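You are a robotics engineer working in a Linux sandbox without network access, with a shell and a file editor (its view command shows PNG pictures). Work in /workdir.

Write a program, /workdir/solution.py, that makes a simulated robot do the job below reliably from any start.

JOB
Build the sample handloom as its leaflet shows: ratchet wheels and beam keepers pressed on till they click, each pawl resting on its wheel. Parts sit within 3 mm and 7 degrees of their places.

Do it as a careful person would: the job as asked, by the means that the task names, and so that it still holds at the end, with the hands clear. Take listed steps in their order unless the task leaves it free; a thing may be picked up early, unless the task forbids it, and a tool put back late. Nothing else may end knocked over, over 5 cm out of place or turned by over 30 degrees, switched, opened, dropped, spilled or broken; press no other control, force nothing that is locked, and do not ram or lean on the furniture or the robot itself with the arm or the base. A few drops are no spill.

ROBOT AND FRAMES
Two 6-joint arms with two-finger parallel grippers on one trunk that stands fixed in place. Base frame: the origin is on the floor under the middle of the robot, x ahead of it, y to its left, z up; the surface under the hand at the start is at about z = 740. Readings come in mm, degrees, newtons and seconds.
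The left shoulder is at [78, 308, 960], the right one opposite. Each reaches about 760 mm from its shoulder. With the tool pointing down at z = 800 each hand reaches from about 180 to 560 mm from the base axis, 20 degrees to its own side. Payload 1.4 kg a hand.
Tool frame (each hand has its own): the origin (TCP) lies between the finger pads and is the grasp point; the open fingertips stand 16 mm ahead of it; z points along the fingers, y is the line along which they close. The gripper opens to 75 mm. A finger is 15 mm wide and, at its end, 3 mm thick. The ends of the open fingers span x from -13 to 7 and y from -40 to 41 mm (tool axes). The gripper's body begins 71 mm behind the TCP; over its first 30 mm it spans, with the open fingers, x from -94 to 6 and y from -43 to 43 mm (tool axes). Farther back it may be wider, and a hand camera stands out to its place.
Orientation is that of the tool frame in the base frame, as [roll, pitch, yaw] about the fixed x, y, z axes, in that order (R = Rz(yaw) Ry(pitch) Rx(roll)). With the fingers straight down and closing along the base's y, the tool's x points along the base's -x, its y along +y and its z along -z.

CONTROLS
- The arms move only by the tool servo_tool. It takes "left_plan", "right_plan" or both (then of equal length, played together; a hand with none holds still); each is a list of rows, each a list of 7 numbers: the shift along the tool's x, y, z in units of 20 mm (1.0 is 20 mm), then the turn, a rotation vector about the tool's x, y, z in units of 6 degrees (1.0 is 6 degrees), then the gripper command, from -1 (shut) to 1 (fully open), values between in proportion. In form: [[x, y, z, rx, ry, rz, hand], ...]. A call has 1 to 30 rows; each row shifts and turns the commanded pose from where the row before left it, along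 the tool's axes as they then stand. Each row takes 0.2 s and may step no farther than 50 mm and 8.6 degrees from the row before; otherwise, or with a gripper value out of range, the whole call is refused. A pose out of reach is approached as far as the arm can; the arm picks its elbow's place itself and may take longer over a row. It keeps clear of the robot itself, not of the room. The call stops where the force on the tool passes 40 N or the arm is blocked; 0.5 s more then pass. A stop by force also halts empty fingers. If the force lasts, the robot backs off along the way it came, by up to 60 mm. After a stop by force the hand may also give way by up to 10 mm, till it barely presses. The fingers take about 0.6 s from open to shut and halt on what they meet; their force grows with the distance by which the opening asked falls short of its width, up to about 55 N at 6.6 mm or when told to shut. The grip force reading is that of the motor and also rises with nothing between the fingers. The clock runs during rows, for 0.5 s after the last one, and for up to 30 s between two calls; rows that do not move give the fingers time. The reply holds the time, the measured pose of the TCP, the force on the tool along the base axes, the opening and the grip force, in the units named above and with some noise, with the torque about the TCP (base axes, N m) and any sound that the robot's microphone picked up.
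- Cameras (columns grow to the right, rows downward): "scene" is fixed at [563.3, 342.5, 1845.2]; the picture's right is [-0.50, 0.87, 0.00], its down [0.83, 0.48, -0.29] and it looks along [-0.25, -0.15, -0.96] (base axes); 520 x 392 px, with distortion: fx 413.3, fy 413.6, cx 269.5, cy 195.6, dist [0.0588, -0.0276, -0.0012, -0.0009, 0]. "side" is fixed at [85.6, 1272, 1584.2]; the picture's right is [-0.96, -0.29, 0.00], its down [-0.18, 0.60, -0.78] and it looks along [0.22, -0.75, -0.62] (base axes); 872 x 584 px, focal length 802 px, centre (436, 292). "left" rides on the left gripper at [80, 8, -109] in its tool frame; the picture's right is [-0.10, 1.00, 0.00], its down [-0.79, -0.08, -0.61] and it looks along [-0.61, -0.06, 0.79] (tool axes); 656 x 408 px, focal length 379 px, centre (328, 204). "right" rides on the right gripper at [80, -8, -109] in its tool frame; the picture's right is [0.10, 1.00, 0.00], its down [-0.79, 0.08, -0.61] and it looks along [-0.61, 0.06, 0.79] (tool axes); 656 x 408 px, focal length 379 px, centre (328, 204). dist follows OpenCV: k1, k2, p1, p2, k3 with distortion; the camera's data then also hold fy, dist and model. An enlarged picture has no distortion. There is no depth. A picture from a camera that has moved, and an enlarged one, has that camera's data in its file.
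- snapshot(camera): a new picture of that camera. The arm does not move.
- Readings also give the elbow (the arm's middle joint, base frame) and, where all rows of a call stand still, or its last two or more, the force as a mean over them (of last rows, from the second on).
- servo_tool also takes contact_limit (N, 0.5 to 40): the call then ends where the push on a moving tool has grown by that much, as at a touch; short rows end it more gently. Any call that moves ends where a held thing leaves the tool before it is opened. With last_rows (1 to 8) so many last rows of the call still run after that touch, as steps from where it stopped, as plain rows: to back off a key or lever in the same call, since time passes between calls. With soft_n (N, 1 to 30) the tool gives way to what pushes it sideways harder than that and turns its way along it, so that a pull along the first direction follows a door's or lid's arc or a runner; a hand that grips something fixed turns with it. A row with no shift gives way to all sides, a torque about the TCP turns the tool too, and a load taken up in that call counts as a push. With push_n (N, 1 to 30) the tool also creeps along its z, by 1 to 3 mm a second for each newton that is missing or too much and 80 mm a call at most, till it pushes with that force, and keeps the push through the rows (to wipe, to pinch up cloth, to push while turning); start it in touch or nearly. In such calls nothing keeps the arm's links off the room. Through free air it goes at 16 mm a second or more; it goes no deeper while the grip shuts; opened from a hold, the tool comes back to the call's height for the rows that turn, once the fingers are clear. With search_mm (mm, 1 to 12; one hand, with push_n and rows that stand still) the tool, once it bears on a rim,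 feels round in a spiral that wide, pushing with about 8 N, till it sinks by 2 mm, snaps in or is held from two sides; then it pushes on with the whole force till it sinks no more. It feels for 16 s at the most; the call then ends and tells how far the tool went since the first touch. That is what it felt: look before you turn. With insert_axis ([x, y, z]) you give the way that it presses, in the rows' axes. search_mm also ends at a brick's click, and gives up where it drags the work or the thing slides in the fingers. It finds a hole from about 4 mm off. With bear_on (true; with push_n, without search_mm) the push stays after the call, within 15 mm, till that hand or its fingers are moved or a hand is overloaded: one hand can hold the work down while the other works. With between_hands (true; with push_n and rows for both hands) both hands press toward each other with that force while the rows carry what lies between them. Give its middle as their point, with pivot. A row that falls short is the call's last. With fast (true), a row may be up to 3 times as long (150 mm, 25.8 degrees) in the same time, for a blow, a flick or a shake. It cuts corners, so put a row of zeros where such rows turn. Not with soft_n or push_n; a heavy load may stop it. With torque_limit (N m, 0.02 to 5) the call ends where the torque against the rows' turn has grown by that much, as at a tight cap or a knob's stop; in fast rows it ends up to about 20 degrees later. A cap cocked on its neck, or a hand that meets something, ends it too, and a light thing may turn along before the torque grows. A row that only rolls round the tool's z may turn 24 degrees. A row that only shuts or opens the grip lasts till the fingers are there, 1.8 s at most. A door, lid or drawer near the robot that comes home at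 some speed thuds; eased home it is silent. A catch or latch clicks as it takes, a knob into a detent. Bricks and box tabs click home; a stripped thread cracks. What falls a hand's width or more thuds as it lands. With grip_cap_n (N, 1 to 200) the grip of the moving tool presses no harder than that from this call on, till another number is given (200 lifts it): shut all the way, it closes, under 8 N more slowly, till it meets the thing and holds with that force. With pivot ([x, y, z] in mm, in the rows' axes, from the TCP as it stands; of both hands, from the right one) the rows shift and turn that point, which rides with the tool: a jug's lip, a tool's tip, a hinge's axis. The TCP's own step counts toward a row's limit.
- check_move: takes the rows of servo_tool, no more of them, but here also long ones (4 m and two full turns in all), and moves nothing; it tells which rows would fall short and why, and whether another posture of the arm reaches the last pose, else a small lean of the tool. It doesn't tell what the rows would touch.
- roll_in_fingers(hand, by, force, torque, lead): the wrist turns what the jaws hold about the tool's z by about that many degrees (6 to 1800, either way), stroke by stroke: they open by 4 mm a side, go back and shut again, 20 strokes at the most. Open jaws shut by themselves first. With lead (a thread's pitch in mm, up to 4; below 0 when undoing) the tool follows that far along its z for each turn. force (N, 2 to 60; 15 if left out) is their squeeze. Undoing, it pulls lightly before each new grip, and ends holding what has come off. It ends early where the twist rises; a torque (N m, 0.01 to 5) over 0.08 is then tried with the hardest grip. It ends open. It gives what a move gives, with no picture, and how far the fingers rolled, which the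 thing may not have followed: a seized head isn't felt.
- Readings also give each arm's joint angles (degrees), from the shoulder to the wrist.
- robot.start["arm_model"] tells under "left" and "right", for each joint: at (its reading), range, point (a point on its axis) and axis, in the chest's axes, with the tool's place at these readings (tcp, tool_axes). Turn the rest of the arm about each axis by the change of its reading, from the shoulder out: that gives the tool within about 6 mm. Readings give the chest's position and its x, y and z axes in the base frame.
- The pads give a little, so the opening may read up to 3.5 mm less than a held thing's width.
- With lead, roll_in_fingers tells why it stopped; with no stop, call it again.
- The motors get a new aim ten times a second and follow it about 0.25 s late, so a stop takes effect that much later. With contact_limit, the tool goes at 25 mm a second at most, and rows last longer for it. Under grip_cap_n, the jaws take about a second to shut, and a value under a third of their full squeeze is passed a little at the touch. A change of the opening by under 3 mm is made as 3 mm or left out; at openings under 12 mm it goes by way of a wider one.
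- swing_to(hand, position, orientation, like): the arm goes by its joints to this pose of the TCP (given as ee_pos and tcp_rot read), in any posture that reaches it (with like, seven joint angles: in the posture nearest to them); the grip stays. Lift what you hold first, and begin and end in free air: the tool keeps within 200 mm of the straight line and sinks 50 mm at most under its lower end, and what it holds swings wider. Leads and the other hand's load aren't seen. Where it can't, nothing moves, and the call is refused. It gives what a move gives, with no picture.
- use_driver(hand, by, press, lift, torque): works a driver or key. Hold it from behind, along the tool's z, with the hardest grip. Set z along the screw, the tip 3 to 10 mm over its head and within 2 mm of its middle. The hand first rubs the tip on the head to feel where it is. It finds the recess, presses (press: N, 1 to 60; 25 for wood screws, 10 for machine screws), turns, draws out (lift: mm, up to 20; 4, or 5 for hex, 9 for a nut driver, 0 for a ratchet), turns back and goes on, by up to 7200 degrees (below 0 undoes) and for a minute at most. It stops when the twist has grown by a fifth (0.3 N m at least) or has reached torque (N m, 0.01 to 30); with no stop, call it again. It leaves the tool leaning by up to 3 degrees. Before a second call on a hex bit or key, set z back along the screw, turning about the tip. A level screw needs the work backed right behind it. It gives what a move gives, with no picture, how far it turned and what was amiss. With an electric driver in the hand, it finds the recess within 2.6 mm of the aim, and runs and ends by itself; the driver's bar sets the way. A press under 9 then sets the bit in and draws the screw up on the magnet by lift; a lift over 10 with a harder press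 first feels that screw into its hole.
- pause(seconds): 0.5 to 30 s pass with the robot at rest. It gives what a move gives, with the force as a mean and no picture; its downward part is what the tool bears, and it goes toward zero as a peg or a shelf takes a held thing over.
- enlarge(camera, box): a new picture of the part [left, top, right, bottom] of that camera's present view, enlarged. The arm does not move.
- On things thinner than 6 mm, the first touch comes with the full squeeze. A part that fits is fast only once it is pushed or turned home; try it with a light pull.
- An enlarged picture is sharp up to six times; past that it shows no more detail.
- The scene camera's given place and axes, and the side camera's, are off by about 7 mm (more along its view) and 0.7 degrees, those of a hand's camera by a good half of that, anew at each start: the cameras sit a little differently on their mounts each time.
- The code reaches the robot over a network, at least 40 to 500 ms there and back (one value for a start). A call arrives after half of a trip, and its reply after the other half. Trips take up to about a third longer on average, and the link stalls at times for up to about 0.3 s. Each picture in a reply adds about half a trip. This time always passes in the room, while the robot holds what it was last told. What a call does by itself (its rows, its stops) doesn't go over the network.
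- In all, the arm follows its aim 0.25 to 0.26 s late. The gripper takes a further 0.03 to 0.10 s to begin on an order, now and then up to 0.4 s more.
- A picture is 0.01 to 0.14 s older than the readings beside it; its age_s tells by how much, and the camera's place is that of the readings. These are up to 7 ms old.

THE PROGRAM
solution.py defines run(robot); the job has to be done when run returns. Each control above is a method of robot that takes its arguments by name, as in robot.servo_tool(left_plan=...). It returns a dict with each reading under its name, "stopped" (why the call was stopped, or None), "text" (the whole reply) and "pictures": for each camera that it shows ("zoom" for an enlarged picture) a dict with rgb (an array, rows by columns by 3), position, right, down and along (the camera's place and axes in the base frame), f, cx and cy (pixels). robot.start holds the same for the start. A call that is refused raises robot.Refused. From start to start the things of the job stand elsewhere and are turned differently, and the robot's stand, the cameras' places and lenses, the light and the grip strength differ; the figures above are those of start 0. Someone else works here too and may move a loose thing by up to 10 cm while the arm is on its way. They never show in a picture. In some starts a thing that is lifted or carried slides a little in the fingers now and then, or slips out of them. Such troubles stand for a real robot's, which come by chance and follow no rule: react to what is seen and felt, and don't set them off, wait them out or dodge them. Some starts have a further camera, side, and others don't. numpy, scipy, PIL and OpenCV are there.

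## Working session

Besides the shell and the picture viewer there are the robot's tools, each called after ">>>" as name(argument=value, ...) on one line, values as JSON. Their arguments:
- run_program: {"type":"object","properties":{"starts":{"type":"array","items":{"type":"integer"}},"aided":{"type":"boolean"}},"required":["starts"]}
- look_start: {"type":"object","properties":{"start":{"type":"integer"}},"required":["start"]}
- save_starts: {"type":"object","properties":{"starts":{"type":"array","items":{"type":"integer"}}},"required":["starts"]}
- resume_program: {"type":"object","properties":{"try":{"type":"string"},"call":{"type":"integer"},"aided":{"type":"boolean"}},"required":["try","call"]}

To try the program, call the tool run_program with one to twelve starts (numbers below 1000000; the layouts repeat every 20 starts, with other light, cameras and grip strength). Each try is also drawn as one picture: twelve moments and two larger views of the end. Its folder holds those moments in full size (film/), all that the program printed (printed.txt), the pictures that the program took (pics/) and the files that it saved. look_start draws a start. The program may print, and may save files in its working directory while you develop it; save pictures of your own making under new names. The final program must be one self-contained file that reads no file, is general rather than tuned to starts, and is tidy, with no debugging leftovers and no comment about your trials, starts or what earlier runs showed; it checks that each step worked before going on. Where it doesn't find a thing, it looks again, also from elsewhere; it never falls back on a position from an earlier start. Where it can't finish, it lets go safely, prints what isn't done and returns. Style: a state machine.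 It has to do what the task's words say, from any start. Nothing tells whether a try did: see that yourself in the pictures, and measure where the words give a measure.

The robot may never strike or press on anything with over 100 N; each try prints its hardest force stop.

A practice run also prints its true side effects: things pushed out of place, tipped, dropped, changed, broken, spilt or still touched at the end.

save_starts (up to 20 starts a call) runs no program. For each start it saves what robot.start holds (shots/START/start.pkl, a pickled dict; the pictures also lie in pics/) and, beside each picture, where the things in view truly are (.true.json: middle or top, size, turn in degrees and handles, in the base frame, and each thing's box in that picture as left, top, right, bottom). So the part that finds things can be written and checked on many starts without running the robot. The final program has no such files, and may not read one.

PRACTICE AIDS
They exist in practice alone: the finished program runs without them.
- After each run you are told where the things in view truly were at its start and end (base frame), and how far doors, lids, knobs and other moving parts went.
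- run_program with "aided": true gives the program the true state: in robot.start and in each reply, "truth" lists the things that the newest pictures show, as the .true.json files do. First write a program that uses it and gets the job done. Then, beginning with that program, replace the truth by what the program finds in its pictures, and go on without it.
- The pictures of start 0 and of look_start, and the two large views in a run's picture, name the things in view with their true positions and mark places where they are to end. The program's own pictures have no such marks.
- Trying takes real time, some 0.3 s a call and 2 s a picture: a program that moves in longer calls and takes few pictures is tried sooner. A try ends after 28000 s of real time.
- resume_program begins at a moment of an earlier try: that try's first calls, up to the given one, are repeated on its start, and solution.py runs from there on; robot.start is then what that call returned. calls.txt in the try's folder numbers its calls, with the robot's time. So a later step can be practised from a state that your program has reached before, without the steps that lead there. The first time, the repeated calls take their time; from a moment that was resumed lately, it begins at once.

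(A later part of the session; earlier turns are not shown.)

```bash
cd /workdir; ls; wc -l src/* dev/*.py; cat src/0_head.py src/a_geom.py
```

```text
dev
pics
runs
shots
solution.py
src
start0
v
    9 src/0_head.py
  163 src/a_geom.py
  139 src/b_models.py
  213 src/c_vision.py
   22 dev/arm1.py
   75 dev/dims.py
   22 dev/e1.py
   33 dev/e2.py
   16 dev/e3.py
   42 dev/e4.py
   19 dev/env.py
   18 dev/kin0.py
   76 dev/lib0.py
   17 dev/m.py
   23 dev/meas.py
   77 dev/pm.py
   21 dev/t.py
  985 total
import itertools
import math

import cv2
import numpy as np
from scipy.optimize import least_squares
from scipy.spatial import ConvexHull
from scipy.spatial.transform import Rotation

# ---------------------------------------------------------------- geometry

X, Y, Z = np.eye(3)


def unit(v):
    v = np.asarray(v, float)
    return v / np.linalg.norm(v, axis=-1, keepdims=True)


def rot(vector):
    """Rotation matrix of a rotation vector in radians."""
    return cv2.Rodrigues(np.asarray(vector, float))[0]


def turn(axis, degrees):
    return rot(np.asarray(axis, float) * math.radians(degrees))


def rotvec(R):
    return Rotation.from_matrix(R[:3, :3]).as_rotvec()


def angle(R):
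    return math.degrees(math.acos(min(1.0, max(-1.0, (R[0, 0] + R[1, 1] + R[2, 2] - 1) / 2))))


def pose(p=(0, 0, 0), R=None):
    T = np.eye(4)
    T[:3, 3] = p
    if R is not None:
        T[:3, :3] = R
    return T


def flat(x, y, z, yaw=0.0):
    return pose((x, y, z), turn(Z, yaw))


def inv(T):
    return pose(-T[:3, :3].T @ T[:3, 3], T[:3, :3].T)


def apply(T, points):
    return np.asarray(points, float) @ T[:3, :3].T + T[:3, 3]


def shifted(T, by):
    return pose(T[:3, 3] + by, T[:3, :3])


def twist(step, pivot):
    """The motion that turns by step[3:] about pivot and shifts by step[:3]."""
    R = rot(step[3:])
    return pose(pivot - R @ pivot + step[:3], R)


def between(A, B, share):
    return pose(A[:3, 3] + share * (B[:3, 3] - A[:3, 3]),
                rot(share * rotvec(B[:3, :3] @ A[:3, :3].T)) @ A[:3, :3])


def apart(A, B):
    """Distance in mm and angle in degrees between two poses."""
    return float(np.linalg.norm(A[:3, 3] - B[:3, 3])), angle(A[:3, :3].T @ B[:3, :3])


def heading(T):
    return math.degrees(math.atan2(T[1, 0], T[0, 0]))


class Solid:
    """A convex piece: its planes (inside where n.p <= d), corners and sharp edges."""

    def __init__(self, corners, colour, edges=True):
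        hull = ConvexHull(corners)
        _, first = np.unique(hull.equations.round(4) + 0.0, axis=0, return_index=True)
        self.normals, self.offsets = hull.equations[first, :3], -hull.equations[first, 3]
        self.corners, self.colour, self.round = hull.points[hull.vertices], colour, None
        on = np.abs(self.corners @ self.normals.T - self.offsets) < 1e-2
        self.lines = [(self.corners[i], self.corners[j]) for i in range(len(on)) for j in range(i)
                      if edges and (on[i] & on[j]).sum() > 1]


def box(xs, ys, zs, colour, edges=True):
    return Solid([(x, y, z) for x in xs for y in ys for z in zs], colour, edges)


def ring(centre, axis, radius, count):
    """Points on a circle, and their tangents."""
    u, v = np.roll(axis, 1), np.roll(axis, 2)
    a = np.arange(count)[:, None] * 2 * math.pi / count
    return centre + radius * (np.cos(a) * u + np.sin(a) * v), np.cos(a) * v - np.sin(a) * u


def rod(centre, axis, span, radius, colour):
    ends = [np.asarray(centre, float) + axis * s for s in span]
    solid = Solid(np.vstack([ring(e, axis, radius, 12)[0] for e in ends]), colour, edges=False)
    solid.round = (ends, axis, radius)
    return solid


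def along(a, b, spacing):
    """Points on a line, and their tangents."""
    count = max(1, int(round(np.linalg.norm(b - a) / spacing)))
    return a + (b - a) * (np.arange(count)[:, None] + 0.5) / count, np.tile(unit(b - a), (count, 1))


class Shape:
    """A union of convex solids, with points along the edges that a camera can see."""

    def __init__(self, solids, holes=(), spacing=2.0, fringe=-0.3):
        self.solids, self.spacing, self.fringe = solids, spacing, fringe
        self.normals = np.vstack([s.normals for s in solids])
        self.offsets = np.concatenate([s.offsets for s in solids])
        self.starts = np.cumsum([0] + [len(s.offsets) for s in solids[:-1]])
        self.corners = np.vstack([s.corners for s in solids])
        self.low, self.high = self.corners.min(0), self.corners.max(0)
        self.middle, self.reach = (self.low + self.high) / 2, np.linalg.norm(self.high - self.low) / 2
        rims = [(e, s.round[1], s.round[2]) for s in solids if s.round for e in s.round[0]]
        marks = [along(a, b, spacing) for s in solids for a, b in s.lines]
        marks += [ring(c, axis, r, max(16, int(6.3 * r / spacing))) for c, axis, r in rims]
        points, tangents = (np.vstack([m[k] for m in marks] + [np.zeros((0, 3))]) for k in (0, 1))
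        keep = self.creased(points, tangents)
        marks = [(points[keep], tangents[keep])] + [ring(np.array(c, float), axis, r, 24) for c, axis, r in holes]
        self.points, self.tangents = (np.vstack([m[k] for m in marks]) for k in (0, 1))

    def depth(self, points):
        """About how far each point lies outside the shape; below zero inside."""
        return np.maximum.reduceat(points @ self.normals.T - self.offsets, self.starts, axis=1).min(1)

    def creased(self, points, tangents):
        """Tells the true edges from seams between solids that lie flush."""
        u = unit(np.cross(tangents, [0.31, 0.53, 0.79]))
        v = np.cross(tangents, u)
        inside = sum(self.depth(points + 0.3 * (math.cos(a) * u + math.sin(a) * v)) < 0
                     for a in np.arange(16) * math.pi / 8 + 0.01)
        return (np.abs(inside - 8) > 1) & (inside < 15)

    def outline(self, eye):
        """Edge points and tangents as seen from eye, with the flanks of round solids."""
        marks = [(self.points, self.tangents)]
        for (a, b), axis, radius in (s.round for s in self.solids if s.round):
            out = eye - a - axis * ((eye - a) @ axis)
            far = np.linalg.norm(out)
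            if far > 1.5 * radius:
                for side in (-1, 1):
                    off = radius / far * (out * radius / far
                                          + side * np.cross(axis, out) * math.sqrt(1 - (radius / far) ** 2))
                    marks.append(along(a + off, b + off, self.spacing))
        return np.vstack([m[0] for m in marks]), np.vstack([m[1] for m in marks])

    def hit(self, eye, rays, grow=0.0):
        """Where along each ray the shape is first met (inf if never), and on which solid."""
        slope = (rays @ self.normals.T).astype(np.float32)
        slope[np.abs(slope) < 1e-7] = 1e-7
        at = (self.offsets + grow - self.normals @ eye).astype(np.float32) / slope
        enter = np.maximum.reduceat(np.where(slope < 0, at, -np.inf), self.starts, axis=1)
        leave = np.minimum.reduceat(np.where(slope > 0, at, np.inf), self.starts, axis=1)
        enter = np.where((enter < leave) & (leave > 0), enter, np.inf)
        return enter.min(1), enter.argmin(1)
```

```bash
cd /workdir; cat src/b_models.py src/c_vision.py
```

```text
# ---------------------------------------------------------------- the kit

TABLE = 740.0
ANY, WOOD, TAN, SIDE, BROWN, GREY, RED, YELLOW, WHITE, BLUE, CRIMSON, METAL = range(12)


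def tint(green, blue, slant, long, narrow):
    """A colour as an ellipse in the plane of log(G/R) and log(B/R)."""
    way = unit([slant, 1.0])
    return [green, blue, way[0] / long, way[1] / long, way[1] / narrow, -way[0] / narrow]


PALETTE = np.array([
    [0] * 6, tint(-0.38, -0.88, 0.42, 0.42, 0.10), tint(-0.29, -0.70, 0.42, 0.38, 0.10),
    tint(-0.54, -1.25, 0.28, 0.70, 0.15), tint(-0.24, -0.38, 0.45, 0.36, 0.13),
    tint(-0.04, -0.08, 0.45, 0.30, 0.12), tint(-0.92, -1.35, 0.55, 0.50, 0.18),
    tint(-0.28, -2.10, 0.03, 0.90, 0.20), tint(-0.09, -0.22, 0.50, 0.28, 0.10),
    tint(0.35, 0.85, 0.55, 0.45, 0.14), tint(-1.30, -1.45, 0.70, 0.55, 0.22), [0] * 6])

ORIGIN = (0, 0, 0)


def mirrored(make):
    return [make(s) for s in (-1, 1)]


def base_shape():
    """The origin is the middle of the top; x runs along the grooves."""
    deep = (-14, 0)
    solids = [box((-160, 160), (-105, 105), (-22, -14), WOOD), box((-160, 160), (-53.5, 53.5), deep, WOOD)]
    for s in (-1, 1):
        solids += [box((-160, 160), (s * 91.5, s * 105), deep, WOOD), box((-160, 160), (s * 74.5, s * 78.5), deep, WOOD)]
        solids += mirrored(lambda t: box((t * 145.5, t * 160), (s * 78.5, s * 91.5), deep, WOOD))
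        solids += mirrored(lambda t: box((t * 12.5, t * 160), (s * 53.5, s * 74.5), deep, WOOD))
    return Shape(solids)


def comb(xs, half, lows, highs, colour):
    return [box(xs[i:i + 2], (-half, half), zs, colour) for i, zs in enumerate(zip(lows, highs))]


def side_shape(pinned):
    xs = [-145, -133.6, -122.4, -91.6, -78.4, -60, -46.5, -23.5, 60, 78.4, 91.6, 122.4, 133.6, 145]
    tops = [80, 62, 80, 48.6, 80, 105, 97, 105, 80, 48.6, 80, 62, 80]
    pins = mirrored(lambda s: rod((s * 42, 0, 88), Y, (-26, -6), 3.9, METAL)) if pinned else []
    return Shape(comb(xs, 6, [0] * 13, tops, SIDE) + pins)


def beam_shape(yarn):
    """x runs from the steel stub to the knob."""
    core = [((-110, -94.8), 4, METAL), ((-94.8, 92.6), 6, WOOD), ((-77.5, 77.5), 15, WOOD), ((92.6, 107.6), 16.9, WOOD)]
    return Shape([rod(ORIGIN, X, *piece) for piece in core + yarn])


def prism(outline, zs, colour):
    return Solid([(x, y, z) for x, y in outline for z in zs], colour)


def wheel_shape():
    def corners(k, radius, half):
        return [(radius * math.cos(a), radius * math.sin(a)) for a in np.radians([22.5 * k - half, 22.5 * k + half])]
    teeth = [prism(corners(k, 20, 8) + corners(k, 22, 3.2), (-7, 7), GREY) for k in range(16)]
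    core = prism([c for k in range(16) for c in corners(k, 20, 8)], (-7, 7), GREY)
    return Shape([core] + teeth, holes=mirrored(lambda s: ((0, 0, 7 * s), Z, 4.6)), spacing=1.5)


def pawl_shape():
    """The origin is the middle of the hole; x runs to the tip."""
    shank = prism([(4, 7.5), (4, -7.5), (52, 4.8), (52, -4.8), (54.7, 0)], (-5, 5), RED)
    return Shape([rod(ORIGIN, Z, (-5, 5), 9, RED), shank], holes=mirrored(lambda s: ((0, 0, 5 * s), Z, 4.3)), spacing=1.5)


def tray_solids(ys):
    rim = (5.5, 15.5)
    return ([box((-160, 160), ys, (0, 5.5), TAN), box((-160, 160), (ys[0], ys[0] + 5), rim, TAN),
             box((-160, 160), (ys[1] - 5, ys[1]), rim, TAN)]
            + mirrored(lambda s: box((s * 155, s * 160), (ys[0] + 5, ys[1] - 5), rim, TAN)))


def frame_tray_shape():
    solids = tray_solids((-250.5, 35.5))
    for s in (-1, 1):
        solids += [box((s * 37, s * 53), ys, (5.5, 23), TAN)
                   for ys in ((-197, -191.5), (-180.5, -149.5), (-138.5, -107.5), (-96.5, -50.5), (-37.5, -6.5), (6.5, 20))]
        solids += [box((s * 105.5, s * 139), (-229, -191), (5.5, 27), TAN)]
    return Shape(solids, spacing=3)


def fittings_tray_shape():
    solids = tray_solids((-128, 148)) + [box((-125, 125), (-111.3, -85), (5.5, 26.5), TAN)]
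    for ys in ((28, 41.5), (54.5, 105.5), (118.5, 131)):
        solids += mirrored(lambda s: box((s * 81, s * 89), ys, (5.5, 37.5), TAN))
    return Shape(solids, spacing=3)


SHAPES = {
    'base': base_shape(),
    'frame tray': frame_tray_shape(),
    'fittings tray': fittings_tray_shape(),
    'plain side': side_shape(False),
    'pinned side': side_shape(True),
    'rail': Shape(comb([-103, -92, -78, 78, 92, 103], 5, [0, 18, 0, 18, 0], [44] * 5, WOOD)),
    'post': Shape([box((-12, 12), (-10, 10), (0, 34.5), WOOD), box((-12, 12), (-10, 2), (34.5, 110), WOOD)]
                  + mirrored(lambda s: box((s * 5.6, s * 12), (2, 10), (34.5, 110), WOOD))),
    'heddle': Shape([box((-61.5, 61.5), (-5, 5), zs, BROWN) for zs in ((0, 12.5), (77.3, 90))]
                    + mirrored(lambda s: box((s * 52, s * 61.5), (-5, 5), (12.5, 77.3), BROWN))
                    + [box((-55, 55), (-1, 1), (5, 85), METAL, edges=False)]),
    'cloth beam': beam_shape([((-60, 60), 17, WHITE)]),
    'warp beam': beam_shape([((24 * k - 60, 24 * k - 36), 20, (BLUE, CRIMSON)[k % 2]) for k in range(5)]),
    'shuttle': Shape([box((-100, 100), (-10.8, 10.8), (-5, 5), WOOD),
                      Solid([(s * x, t * y, u * z) for x, y, z in ((53.5, 10.8, 6.5), (50.5, 13.5, 6.5), (50.5, 10.8, 9.5))
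                             for s in (-1, 1) for t in (-1, 1) for u in (-1, 1)], YELLOW)]),
    'wheel': wheel_shape(),
    'pawl': pawl_shape(),
    'keeper': Shape([box((-15, 15), (-7.5, 7.5), (0, 12), BROWN), box((-6, 6), (-6, 6), (-17, 0), BROWN)], spacing=1.0),
}

# Where the parts are packed, in the frame of their tray.
PACKING = {
    'frame tray': [('plain side', flat(0, 0, 9)), ('pinned side', flat(0, -44, 9)), ('rail', flat(0, -102, 9)),
                   ('rail', flat(0, -144, 9)), ('heddle', flat(0, -186, 9)),
                   ('post', flat(-122, -210, 9, 90)), ('post', flat(122, -210, 9, 90))],
    'fittings tray': [('cloth beam', flat(0, 112, 32)), ('warp beam', flat(0, 48, 32)), ('shuttle', flat(0, 0, 15.5))]
    + [('wheel', flat(x, -50, 13)) for x in (-115, -45)] + [('pawl', flat(x, -50, 11)) for x in (8, 86)]
    + [('keeper', flat(x, -98, 27)) for x in (-105, -35, 35, 105)],
}


def finger_shape(s):
    """In the tool's axes, with the pad on the plane y = 0."""
    def cut(back, thick):
        return [(x, s * y, 16 - back) for x in (6, -5.5 - 0.86 * back) for y in (0, thick)]
    return Shape([Solid(cut(0, 2.5) + cut(30, 8.5), GREY), Solid(cut(30, 8.5) + cut(72, 27), GREY),
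                  box((-96, 6), (0, s * 27), (-71, -54), GREY, edges=False)], spacing=1.5, fringe=1.5)


FINGERS = mirrored(finger_shape)


# ---------------------------------------------------------------- seeing

class Thing:
    """A shape with a pose in the base frame."""

    def __init__(self, name, shape, T):
        self.name, self.shape, self.T = name, shape, T


class View:
    """A picture with the pose T of its camera (x right, y down, z ahead)."""

    def __init__(self, picture, T):
        self.T, self.f = T, picture['f']
        self.centre = np.array([picture['cx'], picture['cy']]) - 0.5
        self.rgb = cv2.GaussianBlur(picture['rgb'].astype(np.float32), (0, 0), 0.7)
        self.size = np.array(self.rgb.shape[1::-1])

    @property
    def eye(self):
        return self.T[:3, 3]

    def project(self, points):
        local = (np.asarray(points, float) - self.eye) @ self.T[:3, :3]
        return self.centre + self.f * local[..., :2] / np.maximum(local[..., 2:], 1.0), local[..., 2]

    def rays(self, pixels):
        flat_part = (np.asarray(pixels, float) - self.centre) / self.f
        return np.concatenate([flat_part, np.ones_like(flat_part[..., :1])], -1) @ self.T[:3, :3].T

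    def on_level(self, pixels, z):
        rays = self.rays(pixels)
        return self.eye + rays * (z - self.eye[2]) / rays[..., 2:]

    def shows(self, pixels, border=3):
        return ((pixels > border) & (pixels < self.size - 1 - border)).all(-1)

    def sample(self, pixels):
        return cv2.remap(self.rgb, pixels.astype(np.float32), None, cv2.INTER_LINEAR,
                         borderMode=cv2.BORDER_REPLICATE)


def cast(eye, rays, things, grow=lambda thing: 0.0):
    """For each ray: where it first meets one of the things, and the colour there."""
    nearest, colours = np.full(len(rays), np.inf), np.zeros(len(rays), int)
    ways = unit(rays)
    for thing in things:
        R = thing.T[:3, :3]
        local_eye = (eye - thing.T[:3, 3]) @ R
        to_middle = R @ (thing.shape.middle - local_eye)
        near = np.flatnonzero(to_middle @ to_middle - (ways @ to_middle) ** 2 < (thing.shape.reach + 3) ** 2)
        if len(near):
            at, solid = thing.shape.hit(local_eye, rays[near] @ R, grow(thing))
            closer = (at < nearest[near]) & (at > 0)
            nearest[near[closer]] = at[closer]
            colours[near[closer]] = np.array([s.colour for s in thing.shape.solids])[solid[closer]]
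    return nearest, colours


def chroma(rgb):
    """Hue and saturation as two numbers that shadows hardly change."""
    logs = np.log(rgb + 6.0)
    return logs[..., 1:] - logs[..., :1]


def likeness(rgb, colour):
    """From 0 to 1: how well rgb fits a colour of the palette."""
    model = PALETTE[colour]
    off = chroma(rgb) - model[..., :2]
    first = (off * model[..., 2:4]).sum(-1)
    second = (off * model[..., 4:6]).sum(-1)
    return np.exp(-0.5 * (first ** 2 + second ** 2))


class Freedom:
    """An uncertain motion of some things and views; each column of basis is one sigma of it."""

    def __init__(self, members, pivot, shift, tilt, axes=np.eye(3)):
        self.members, self.pivot = list(members), np.array(pivot, float)
        sigmas = np.r_[np.broadcast_to(shift, 3), np.radians(np.broadcast_to(tilt, 3))]
        self.basis = (np.kron(np.eye(2), axes) * sigmas)[:, sigmas > 0]

    def move(self, amounts):
        motion = twist(self.basis @ amounts, self.pivot)
        for member in self.members:
            member.T = motion @ member.T

    def speeds(self, points):
        """How each point moves with each column: points by 3 by columns."""
        arms = (points - self.pivot)[:, None, :]
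        return (self.basis[:3].T + np.cross(self.basis[3:].T, arms)).transpose(0, 2, 1)


class Marks:
    """Points on the edges of one thing that a view shows, and the edges found across them."""

    PEAKS = 6

    def __init__(self, view, thing, scene, most):
        self.view, self.thing, self.scene = view, thing, scene
        points, tangents = thing.shape.outline(apply(inv(thing.T), view.eye))
        points, tangents = apply(thing.T, points), tangents @ thing.T[:3, :3].T
        pixels, depth = view.project(points)
        ahead = view.project(points + 0.1 * tangents)[0] - pixels
        pace = np.linalg.norm(ahead, axis=1) * 10 * thing.shape.spacing
        keep = np.flatnonzero((depth > 40) & view.shows(pixels) & (pace > 0.25 * thing.shape.spacing * view.f / depth))
        keep = keep[(keep * 0.618034) % 1 < pace[keep] / 4]
        keep = keep[(keep * 0.414214) % 1 < 3 * most / max(len(keep), 1)]
        first = cast(view.eye, points[keep] - view.eye, scene, lambda t: -0.1 if t is thing else t.shape.fringe)[0]
        keep = keep[first > 1 - 1.0 / depth[keep]]
        keep = keep[(keep * 0.732051) % 1 < most / max(len(keep), 1)]
        self.points, self.pixels, self.depth = points[keep], pixels[keep], depth[keep]
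        self.tangent = unit(ahead[keep]) if len(keep) else ahead[keep]
        self.normal = self.tangent[:, ::-1] * [-1, 1]
        self.noise = np.hypot(0.6, 0.2 * view.f / self.depth)

    def pull(self):
        """Pixels across the edge for each mm that a point moves."""
        back = -(self.normal * (self.pixels - self.view.centre)).sum(1, keepdims=True)
        return np.hstack([self.normal * self.view.f, back]) / self.depth[:, None] @ self.view.T[:3, :3].T

    def slopes(self, freedoms):
        pull, columns = self.pull(), []
        for freedom in freedoms:
            sign = (self.thing in freedom.members) - (self.view in freedom.members)
            columns.append(sign * np.einsum('ni,nik->nk', pull, freedom.speeds(self.points)))
        return np.hstack(columns)

    def search(self, reach):
        """Finds the likeliest edges up to reach pixels to either side of each point."""
        view, reach = self.view, int(reach) + 4
        steps = np.arange(-reach, reach + 1)
        line = self.pixels[:, None] + steps[:, None] * self.normal[:, None]
        rgb = sum(view.sample(line + k * self.tangent[:, None]) for k in (-3, -1, 1, 3)) / 4
        change = np.linalg.norm(rgb[:, 2:] - rgb[:, :-2], axis=2)
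        strength = (change / (rgb[:, 1:-1].mean(2) + 30))[:, 2:-2]
        left, middle, right = change[:, 1:-3], change[:, 2:-2], change[:, 3:-1]
        weight = strength ** 2 / (strength ** 2 + 0.07 ** 2) * (0.7 + 0.3 * np.minimum(strength / 0.4, 1))
        weight *= (middle > left) & (middle >= right) & view.shows(line[:, 3:-3])
        self.sides = [cast(view.eye, view.rays(self.pixels + k * self.normal), self.scene)[1] for k in (-2.5, 2.5)]
        for colours, beside in zip(self.sides, (rgb[:, :-6], rgb[:, 6:])):
            weight *= 0.12 + 0.88 * likeness(beside, colours[:, None])
        offset = steps[3:-3] + 0.5 * (left - right) / np.minimum(left - 2 * middle + right, -1e-3)
        best = np.argsort(-weight * (1.3 - np.abs(steps[3:-3]) / reach), axis=1)[:, :self.PEAKS]
        self.offsets, self.weights = (np.take_along_axis(a, best, 1) for a in (offset, weight))


class Fit:
    """Moves the freedoms till the things' edges lie on the edges in the views.

    scene holds everything that may hide an edge; support tells afterwards, for each thing, the share
    of its edge points that found an edge, and count how many of them were in view."""

    ALIKE = 5.0

    def __init__(self, views, things, scene, freedoms, starts=48, most=260):
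        self.freedoms = freedoms
        self.cuts = np.cumsum([0] + [f.basis.shape[1] for f in freedoms])
        self.amounts, self.spread = np.zeros(self.cuts[-1]), np.eye(self.cuts[-1])
        self.support, self.count, self.score = dict.fromkeys(things, 0.0), dict.fromkeys(things, 0), 0.0
        for scale, tries in ((1.0, starts), (0.25, starts // 4), (0.0, 0)):
            self.marks = [m for m in (Marks(v, t, scene, most) for v in views for t in things) if len(m.points)]
            if self.marks:
                self.settle(scale, tries + 1)

    def settle(self, scale, tries):
        slopes = [m.slopes(self.freedoms) for m in self.marks]
        for marks, J in zip(self.marks, slopes):
            doubt = np.percentile(np.linalg.norm(J, axis=1), 85)
            marks.search(np.clip(3 * scale * doubt + 4 * marks.noise.mean(), 5, 110))
        J = np.vstack(slopes)
        offsets, weights, noise = (np.concatenate([getattr(m, a) for m in self.marks]).astype(np.float32)
                                   for a in ('offsets', 'weights', 'noise'))
        doubt = scale * np.linalg.norm(J, axis=1)

        def match(steps, width):
            miss = offsets - (steps @ J.T).astype(np.float32)[:, :, None]
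            near = weights * np.exp(-0.5 * np.minimum((miss / width[:, None].astype(np.float32)) ** 2, 50))
            total = near.sum(2)
            merit = np.log1p(near.max(2) / 0.15).sum(1) / self.ALIKE - 0.5 * ((self.amounts + steps) ** 2).sum(1)
            return (near * miss).sum(2) / (total + 1e-9), total / (total + 0.15), merit

        steps = np.random.default_rng(0).normal(size=(8 * tries, J.shape[1])) * scale
        steps = steps[np.argsort(-match(steps, noise + 0.3 * doubt)[2])[:tries]]
        steps[0] = 0
        for stage, share in enumerate((0.35, 0.25, 0.18, 0.12, 0.08, 0.05, 0.03, 0.015, 0, 0, 0)):
            width = 1.3 * noise + share * doubt
            miss, trust, merit = match(steps, width)
            if stage in (4, 7):
                best = np.argsort(-merit)[:max(1, len(steps) // 2)]
                steps, miss, trust = steps[best], miss[best], trust[best]
            weighted = (trust / (self.ALIKE * (0.7 * width) ** 2))[:, None, :] * J.T
            firm = weighted @ J + np.eye(J.shape[1])
            steps = steps + np.linalg.solve(firm, weighted @ miss[:, :, None] - (self.amounts + steps)[:, :, None])[..., 0]
        miss, trust, merit = match(steps, 1.3 * noise)
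        best = merit.argmax()
        self.amounts, self.spread, self.score = self.amounts + steps[best], np.linalg.inv(firm[best]), merit[best]
        for freedom, amounts in zip(self.freedoms, np.split(steps[best], self.cuts[1:-1])):
            freedom.move(amounts)
        cuts = np.cumsum([len(m.points) for m in self.marks])[:-1]
        for marks, misses, trusts in zip(self.marks, np.split(miss[best], cuts), np.split(trust[best], cuts)):
            marks.miss, marks.trust = misses, trusts
        for thing in self.support:
            found = np.concatenate([m.trust > 0.55 for m in self.marks if m.thing is thing] + [[]])
            self.support[thing], self.count[thing] = found.sum() / max(len(found), 1), len(found)

    def doubt(self, thing, other, point):
        """Covariance of where a point of thing lies against other."""
        speeds = np.hstack([((thing in f.members) - (other in f.members)) * f.speeds(np.array([point]))[0]
                            for f in self.freedoms])
        return speeds @ self.spread @ speeds.T
```

```bash
cd /workdir; cat dev/env.py dev/lib0.py dev/e4.py dev/arm1.py dev/m.py
```

```text
import json,glob,pickle,sys,time,os
os.environ.setdefault('OPENBLAS_NUM_THREADS','1')
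exec(open('/workdir/dev/meas.py').read())
for _f in sorted(glob.glob('/workdir/src/[b-y]_*.py')): exec(compile(open(_f).read(),_f,'exec'))
_s=open('/workdir/dev/pm.py').read(); exec(_s[_s.index('def draw'):_s.index('def layout')])
def kit(base,lt,rt):
    W=[Thing('base',SHAPES['base'],flat(base[0],base[1],762,base[2]))]
    for n,p in(('frame tray',lt),('fittings tray',rt)):
        T=flat(p[0],p[1],740,p[2]); W.append(Thing(n,SHAPES[n],T)); W+=[Thing(k,SHAPES[k],T@P) for k,P in PACKING[n]]
    return W
def truth(s):
    seen={}
    for f in glob.glob(f'/workdir/shots/{s%20}/pics/*.true.json'):
        for t in json.load(open(f))['things']: seen[(t['name'],tuple(t['centre']))]=t
    return list(seen.values())
def true_kit(s):
    T=truth(s); g=lambda n:[t for t in T if t['name']==n][0]; f=lambda n,o=0:g(n)['centre'][:2]+[g(n)['yaw']+o]
    return kit(f('loom base'),f('plain loom side'),f('sample shuttle',90))
def read_pose(r,h): return pose(r[h+'_ee_pos'],Rotation.from_euler('xyz',r[h+'_tcp_rot'],degrees=True).as_matrix())
import time, json, pickle
import numpy as np, cv2
from scipy.spatial.transform import Rotation as Ro
np.set_printoptions(precision=2,suppress=True,linewidth=170)
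def rpy(a): return Ro.from_euler('xyz',a,degrees=True).as_matrix()
def rv(v): return Ro.from_rotvec(v).as_matrix()
def logR(R): return Ro.from_matrix(R).as_rotvec()
def Rx(a): return rv([np.radians(a),0,0])
def Ry(a): return rv([0,np.radians(a),0])
def Rz(a): return rv([0,0,np.radians(a)])
DOWN=np.diag([-1.,1,-1])
def tool(yaw=0,lean=0,roll=0): return Rz(yaw)@Ry(-lean)@Rx(roll)@DOWN
class B:
    def __init__(s,robot):
        s.r=robot; s.last=robot.start; s.g={'left':1.,'right':1.}; s.log=[]
    def pose(s,h): return np.array(s.last[h+'_ee_pos'],float), rpy(s.last[h+'_tcp_rot'])
    def rows(s,p0,R0,p1,R1,g,step=40,ang=7):
        w=logR(R0.T@R1); n=int(max(1,np.ceil(np.linalg.norm(p1-p0)/step),np.ceil(np.degrees(np.linalg.norm(w))/ang)))
        out=[];R=R0
        for i in range(n):
            out.append(list(R.T@(p1-p0)/n/20)+list(np.degrees(w)/n/6)+[g]); R=R@rv(w/n)
        return out
    def servo(s,h,rows,**kw):
        t=time.time(); s.last=s.r.servo_tool(**{h+'_plan':[[float(x) for x in r] for r in rows]},**kw); s.dt=time.time()-t
        return s.last
    def go(s,h,p,R=None,g=None,step=40,ang=7,quiet=False,**kw):
        if g is not None: s.g[h]=g
        p0,R0=s.pose(h); p=np.array(p,float); R=R0 if R is None else R
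        rows=s.rows(p0,R0,p,R,s.g[h],step,ang)
        for i in range(0,len(rows),30): r=s.servo(h,rows[i:i+30],**kw)
        p1,R1=s.pose(h)
        if not quiet: print('go',h,p,'err',p1-p,np.degrees(logR(R1@R.T)),'F',r[h+'_contact_force'],'q',r[h+'_joint angles'],r['stopped'],'t %.1f real %.1f'%(r['clock'],s.dt),list(r['pictures']))
        return r
    def zoom(s,cam,box):
        return s.r.enlarge(camera=cam,box=[int(b) for b in box])['pictures']['zoom']
def proj(p,X):
    d=np.array(X,float)-p['position']
    z=d@p['along']
    return np.stack([p['cx']+p['f']*(d@p['right'])/z, p['cy']+p['f']*(d@p['down'])/z],-1)
import builtins
_log=[]
def print(*a):
    with open('log.txt','a') as f: builtins.print(*a,file=f)
SH={'left':np.array([60.,300,960]),'right':np.array([60.,-300,960])}
def ik(h,p,R):
    W=np.array(p,float)-R@[44,0,166.3]-SH[h]
    a1=np.degrees(np.arctan2(W[1],W[0]))
    t,a5,a6=Ro.from_matrix(Rz(-a1)@R@DOWN).as_euler('YXZ',degrees=True)
    j=np.array([np.hypot(W[0],W[1])-20,0,W[2]])+Ry(t)@[0,0,74]
    d=np.hypot(j[0],j[2]); l1,l2=264,np.hypot(245,60)
    c=(d*d-l1*l1-l2*l2)/(2*l1*l2)
    if abs(c)>1: return None
    e=np.degrees(np.arccos(c)); q3=e+np.degrees(np.arctan2(60,245))
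    q2=np.degrees(np.arctan2(j[0],j[2])-np.arctan2(l2*np.sin(np.radians(e)),l1+l2*np.cos(np.radians(e))))
    return np.array([a1,q2,q3,t+180-q2-q3,a5,a6])
def margin(h,p,R):
    q=ik(h,p,R)
    if q is None: return -99
    return min(q[1]+88,118-q[1],q[2]-25,175-q[2],88-abs(q[3]),88-abs(q[4]),118-abs(q[5]),140-abs(q[0]))
CAMP={'left':np.array([80.,8,-109]),'right':np.array([80.,-8,-109])}
def look_pose(h,target,az,el,dist,roll=0):
    # camera ray of picture row ~90 points at the target; az = heading, el = degrees below level
    R=Rz(az)@Ry(-(90-el-21))@DOWN
    ray=R@np.array([-np.sin(np.radians(21)),0,np.cos(np.radians(21))])
    R=rv(ray*np.radians(roll))@R
    return np.array(target)-dist*ray-R@CAMP[h],R
REC=[]
def rec(b,h,pic,tag=''):
    p={k:v for k,v in pic.items()}
    REC.append(dict(pic=p,hand=h,tag=tag,read={k:v for k,v in b.last.items() if k not in('pictures','text','truth','arm_model')}))
def dump(): pickle.dump(REC,open('rec.pkl','wb'))
def zoom_on(b,cam,pic,c,mm):
    H,W=pic['rgb'].shape[:2]; c=np.array(c,float)
    uv=proj(pic,c); w=min(W,mm*pic['f']/((c-pic['position'])@pic['along'])); h=w*H/W
    u=np.clip(uv[0]-w/2,0,W-w); v=np.clip(uv[1]-h/2,0,H-h)
    return b.zoom(cam,[u,v,u+w,v+h])
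def run(robot):
    b=B(robot); S=robot.start['pictures']
    b.go('right',[250,-450,1100],tool(-30,20))
    P=np.array([380,480,1130.])
    v=S['side']['position']-P; v/=np.linalg.norm(v)
    def frame(x,z):
        x=x/np.linalg.norm(x); z=z-x*(z@x); z/=np.linalg.norm(z); return np.array([x,np.cross(z,x),z]).T
    z0=np.array([1,0,0.])-v*v[0]; z0/=np.linalg.norm(z0)
    y=v; R0=np.array([np.cross(y,z0),y,z0]).T
    for a,g in ((0,1),(0,-1),(45,1),(90,1),(90,-1),(135,1),(-45,1)):
        R=R0@Rz(a); print(a,margin('left',P,R),ik('left',P,R))
        if margin('left',P,R)<0: continue
        b.go('left',P,R,g); robot.pause(seconds=1); b.last=robot.pause(seconds=.5)
        rec(b,'side',zoom_on(b,'side',S['side'],P-R[:,2]*45-R[:,0]*20,220),'grip')
        rec(b,'side',zoom_on(b,'side',S['side'],P-R[:,2]*100-R[:,0]*20,480),'gripwide')
        rec(b,'scene',zoom_on(b,'scene',S['scene'],P-R[:,2]*70-R[:,0]*20,330),'grip')
    b.go('left',P,R0,1)
    b.go('left',[380,350,1000],tool(0,10))
    for g in (1,0,-0.5,-1):
        b.go('left',[380,350,1000],tool(0,10),g); robot.pause(seconds=1); b.last=robot.pause(seconds=.5)
        rec(b,'left',robot.snapshot(camera='left')['pictures']['left'],'fingers')
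    b.g['left']=1
    base=np.array([345,172,762.])
    rng=np.random.default_rng(1)
    for h in ('left','right'):
        n=0
        while n<26:
            tg=base+[rng.uniform(-60,60),rng.uniform(-90,90),0]
            p,R=look_pose(h,tg,rng.uniform(-110,110),rng.uniform(35,85),rng.uniform(290,420),rng.uniform(-25,25))
            if margin(h,p,R)<6 or p[2]<930 or (p+R@CAMP[h])[0]<190 or p[0]>500: continue
            q=ik(h,p,R); q0=ik(h,*b.pose(h))
            if abs(q[5]-q0[5])>120: continue
            p0,R0=b.pose(h)
            if min(margin(h,p0+(p-p0)*s,R0@rv(logR(R0.T@R)*s)) for s in np.linspace(0,1,12))<3: continue
            b.go(h,p,R); b.last=robot.pause(seconds=.5); n+=1
            rec(b,h,robot.snapshot(camera=h)['pictures'][h],'arm')
            if n in(5,15):
                for d in ([8,0,0],[-8,0,0],[0,8,0],[0,-8,0],[0,0,8],[0,0,-8]):
                    b.go(h,p+np.array(d)*3,R); b.go(h,p,R); b.last=robot.pause(seconds=.5)
                    rec(b,h,robot.snapshot(camera=h)['pictures'][h],'back')
        if h=='left': b.go('left',[330,330,1100],tool(0,20)); b.go('left',[200,520,1100],tool(50,20)); b.go('right',[330,-100,1050],tool(30,20))
    dump()
exec(open('dev/env.py').read())
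W=true_kit(0)[:-4]
vs=[]
for n in range(7,15):
    j=loadpic('005_start0',n); vs.append(View(j,camT(j)))
grp=lambda a,b:Freedom(W[a:b],W[a].T[:3,3],(.7,.7,0),(0,0,.4))
f=Fit(vs,W,W,[Freedom(vs[:4],vs[0].eye,7,.7),Freedom(vs[4:],vs[4].eye,7,.7),grp(0,1),grp(1,9),grp(9,30)],most=80)
print([(w.name,w.T[:2,3],round(heading(w.T),2)) for w in (W[0],W[1],W[9])])
R=pickle.load(open('runs/006_start0/rec.pkl','rb')); out=[]; ims=[]
for r in R:
    if r['tag'] not in('arm','back'): continue
    h=r['hand']; v=View(r['pic'],camT(r['pic'])); T0=v.T.copy(); Tt=read_pose(r['read'],h)
    F=[Thing('finger',FINGERS[k],Tt@pose((0,s*37.5,0))) for k,s in enumerate((-1,1))]
    tg=[w for w in W if w.name in('base','frame tray','fittings tray','warp beam','cloth beam','heddle','post','rail')]
    fit=Fit([v],tg,W+F,[Freedom([v]+F,Tt[:3,3],6,3)],starts=100,most=160)
    fit=Fit([v],tg,W+F,[Freedom([v]+F,Tt[:3,3],3,1.5)],starts=20,most=260)
    sup=sum(fit.support[t]*fit.count[t] for t in tg)/max(1,sum(fit.count.values()))
    Tt2=v.T@inv(T0)@Tt
    E=inv(Tt)@Tt2
    print(h[0],r['tag'],'%.2f'%sup,'world dp',Tt2[:3,3]-Tt[:3,3],'tool rot',np.degrees(rotvec(E)),'q',np.delete(r['read'][h+'_joint angles'],2).round())
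    out.append(dict(h=h,tag=r['tag'],sup=sup,cam=v.T,cam0=T0,read=r['read']))
pickle.dump(out,open('dev/arm0.pkl','wb'))
import sys,glob,cv2,numpy as np,os
# montage: m.py run cols width files...(numbers)
run=sys.argv[1]; cols=int(sys.argv[2]); w=int(sys.argv[3])
if run=='last': run=sorted(glob.glob('runs/*'))[-1]
else: run=glob.glob('runs/%s*'%run)[0]
ims=[]
for n in sys.argv[4:]:
    rot=n.endswith('r'); n=n.rstrip('r') if n[:-1].isdigit() else n
    f=sorted(glob.glob(run+'/pics/%03d_*.png'%int(n)) if n.isdigit() else glob.glob(run+'/'+n))
    for g in f:
        im=cv2.imread(g)
        if rot: im=im[::-1,::-1]
        im=cv2.resize(im,(w,int(w*im.shape[0]/im.shape[1])),interpolation=cv2.INTER_AREA if w<im.shape[1] else cv2.INTER_CUBIC)
        cv2.putText(im,os.path.basename(g)[:-4],(3,14),0,0.5,(0,255,0),1); ims.append(im)
H=max(i.shape[0] for i in ims); ims=[np.pad(i,((0,H-i.shape[0]),(0,0),(0,0))) for i in ims]
while len(ims)%cols: ims.append(np.zeros_like(ims[0]))
cv2.imwrite('v/a.png',np.vstack([np.hstack(ims[i:i+cols]) for i in range(0,len(ims),cols)]))
```

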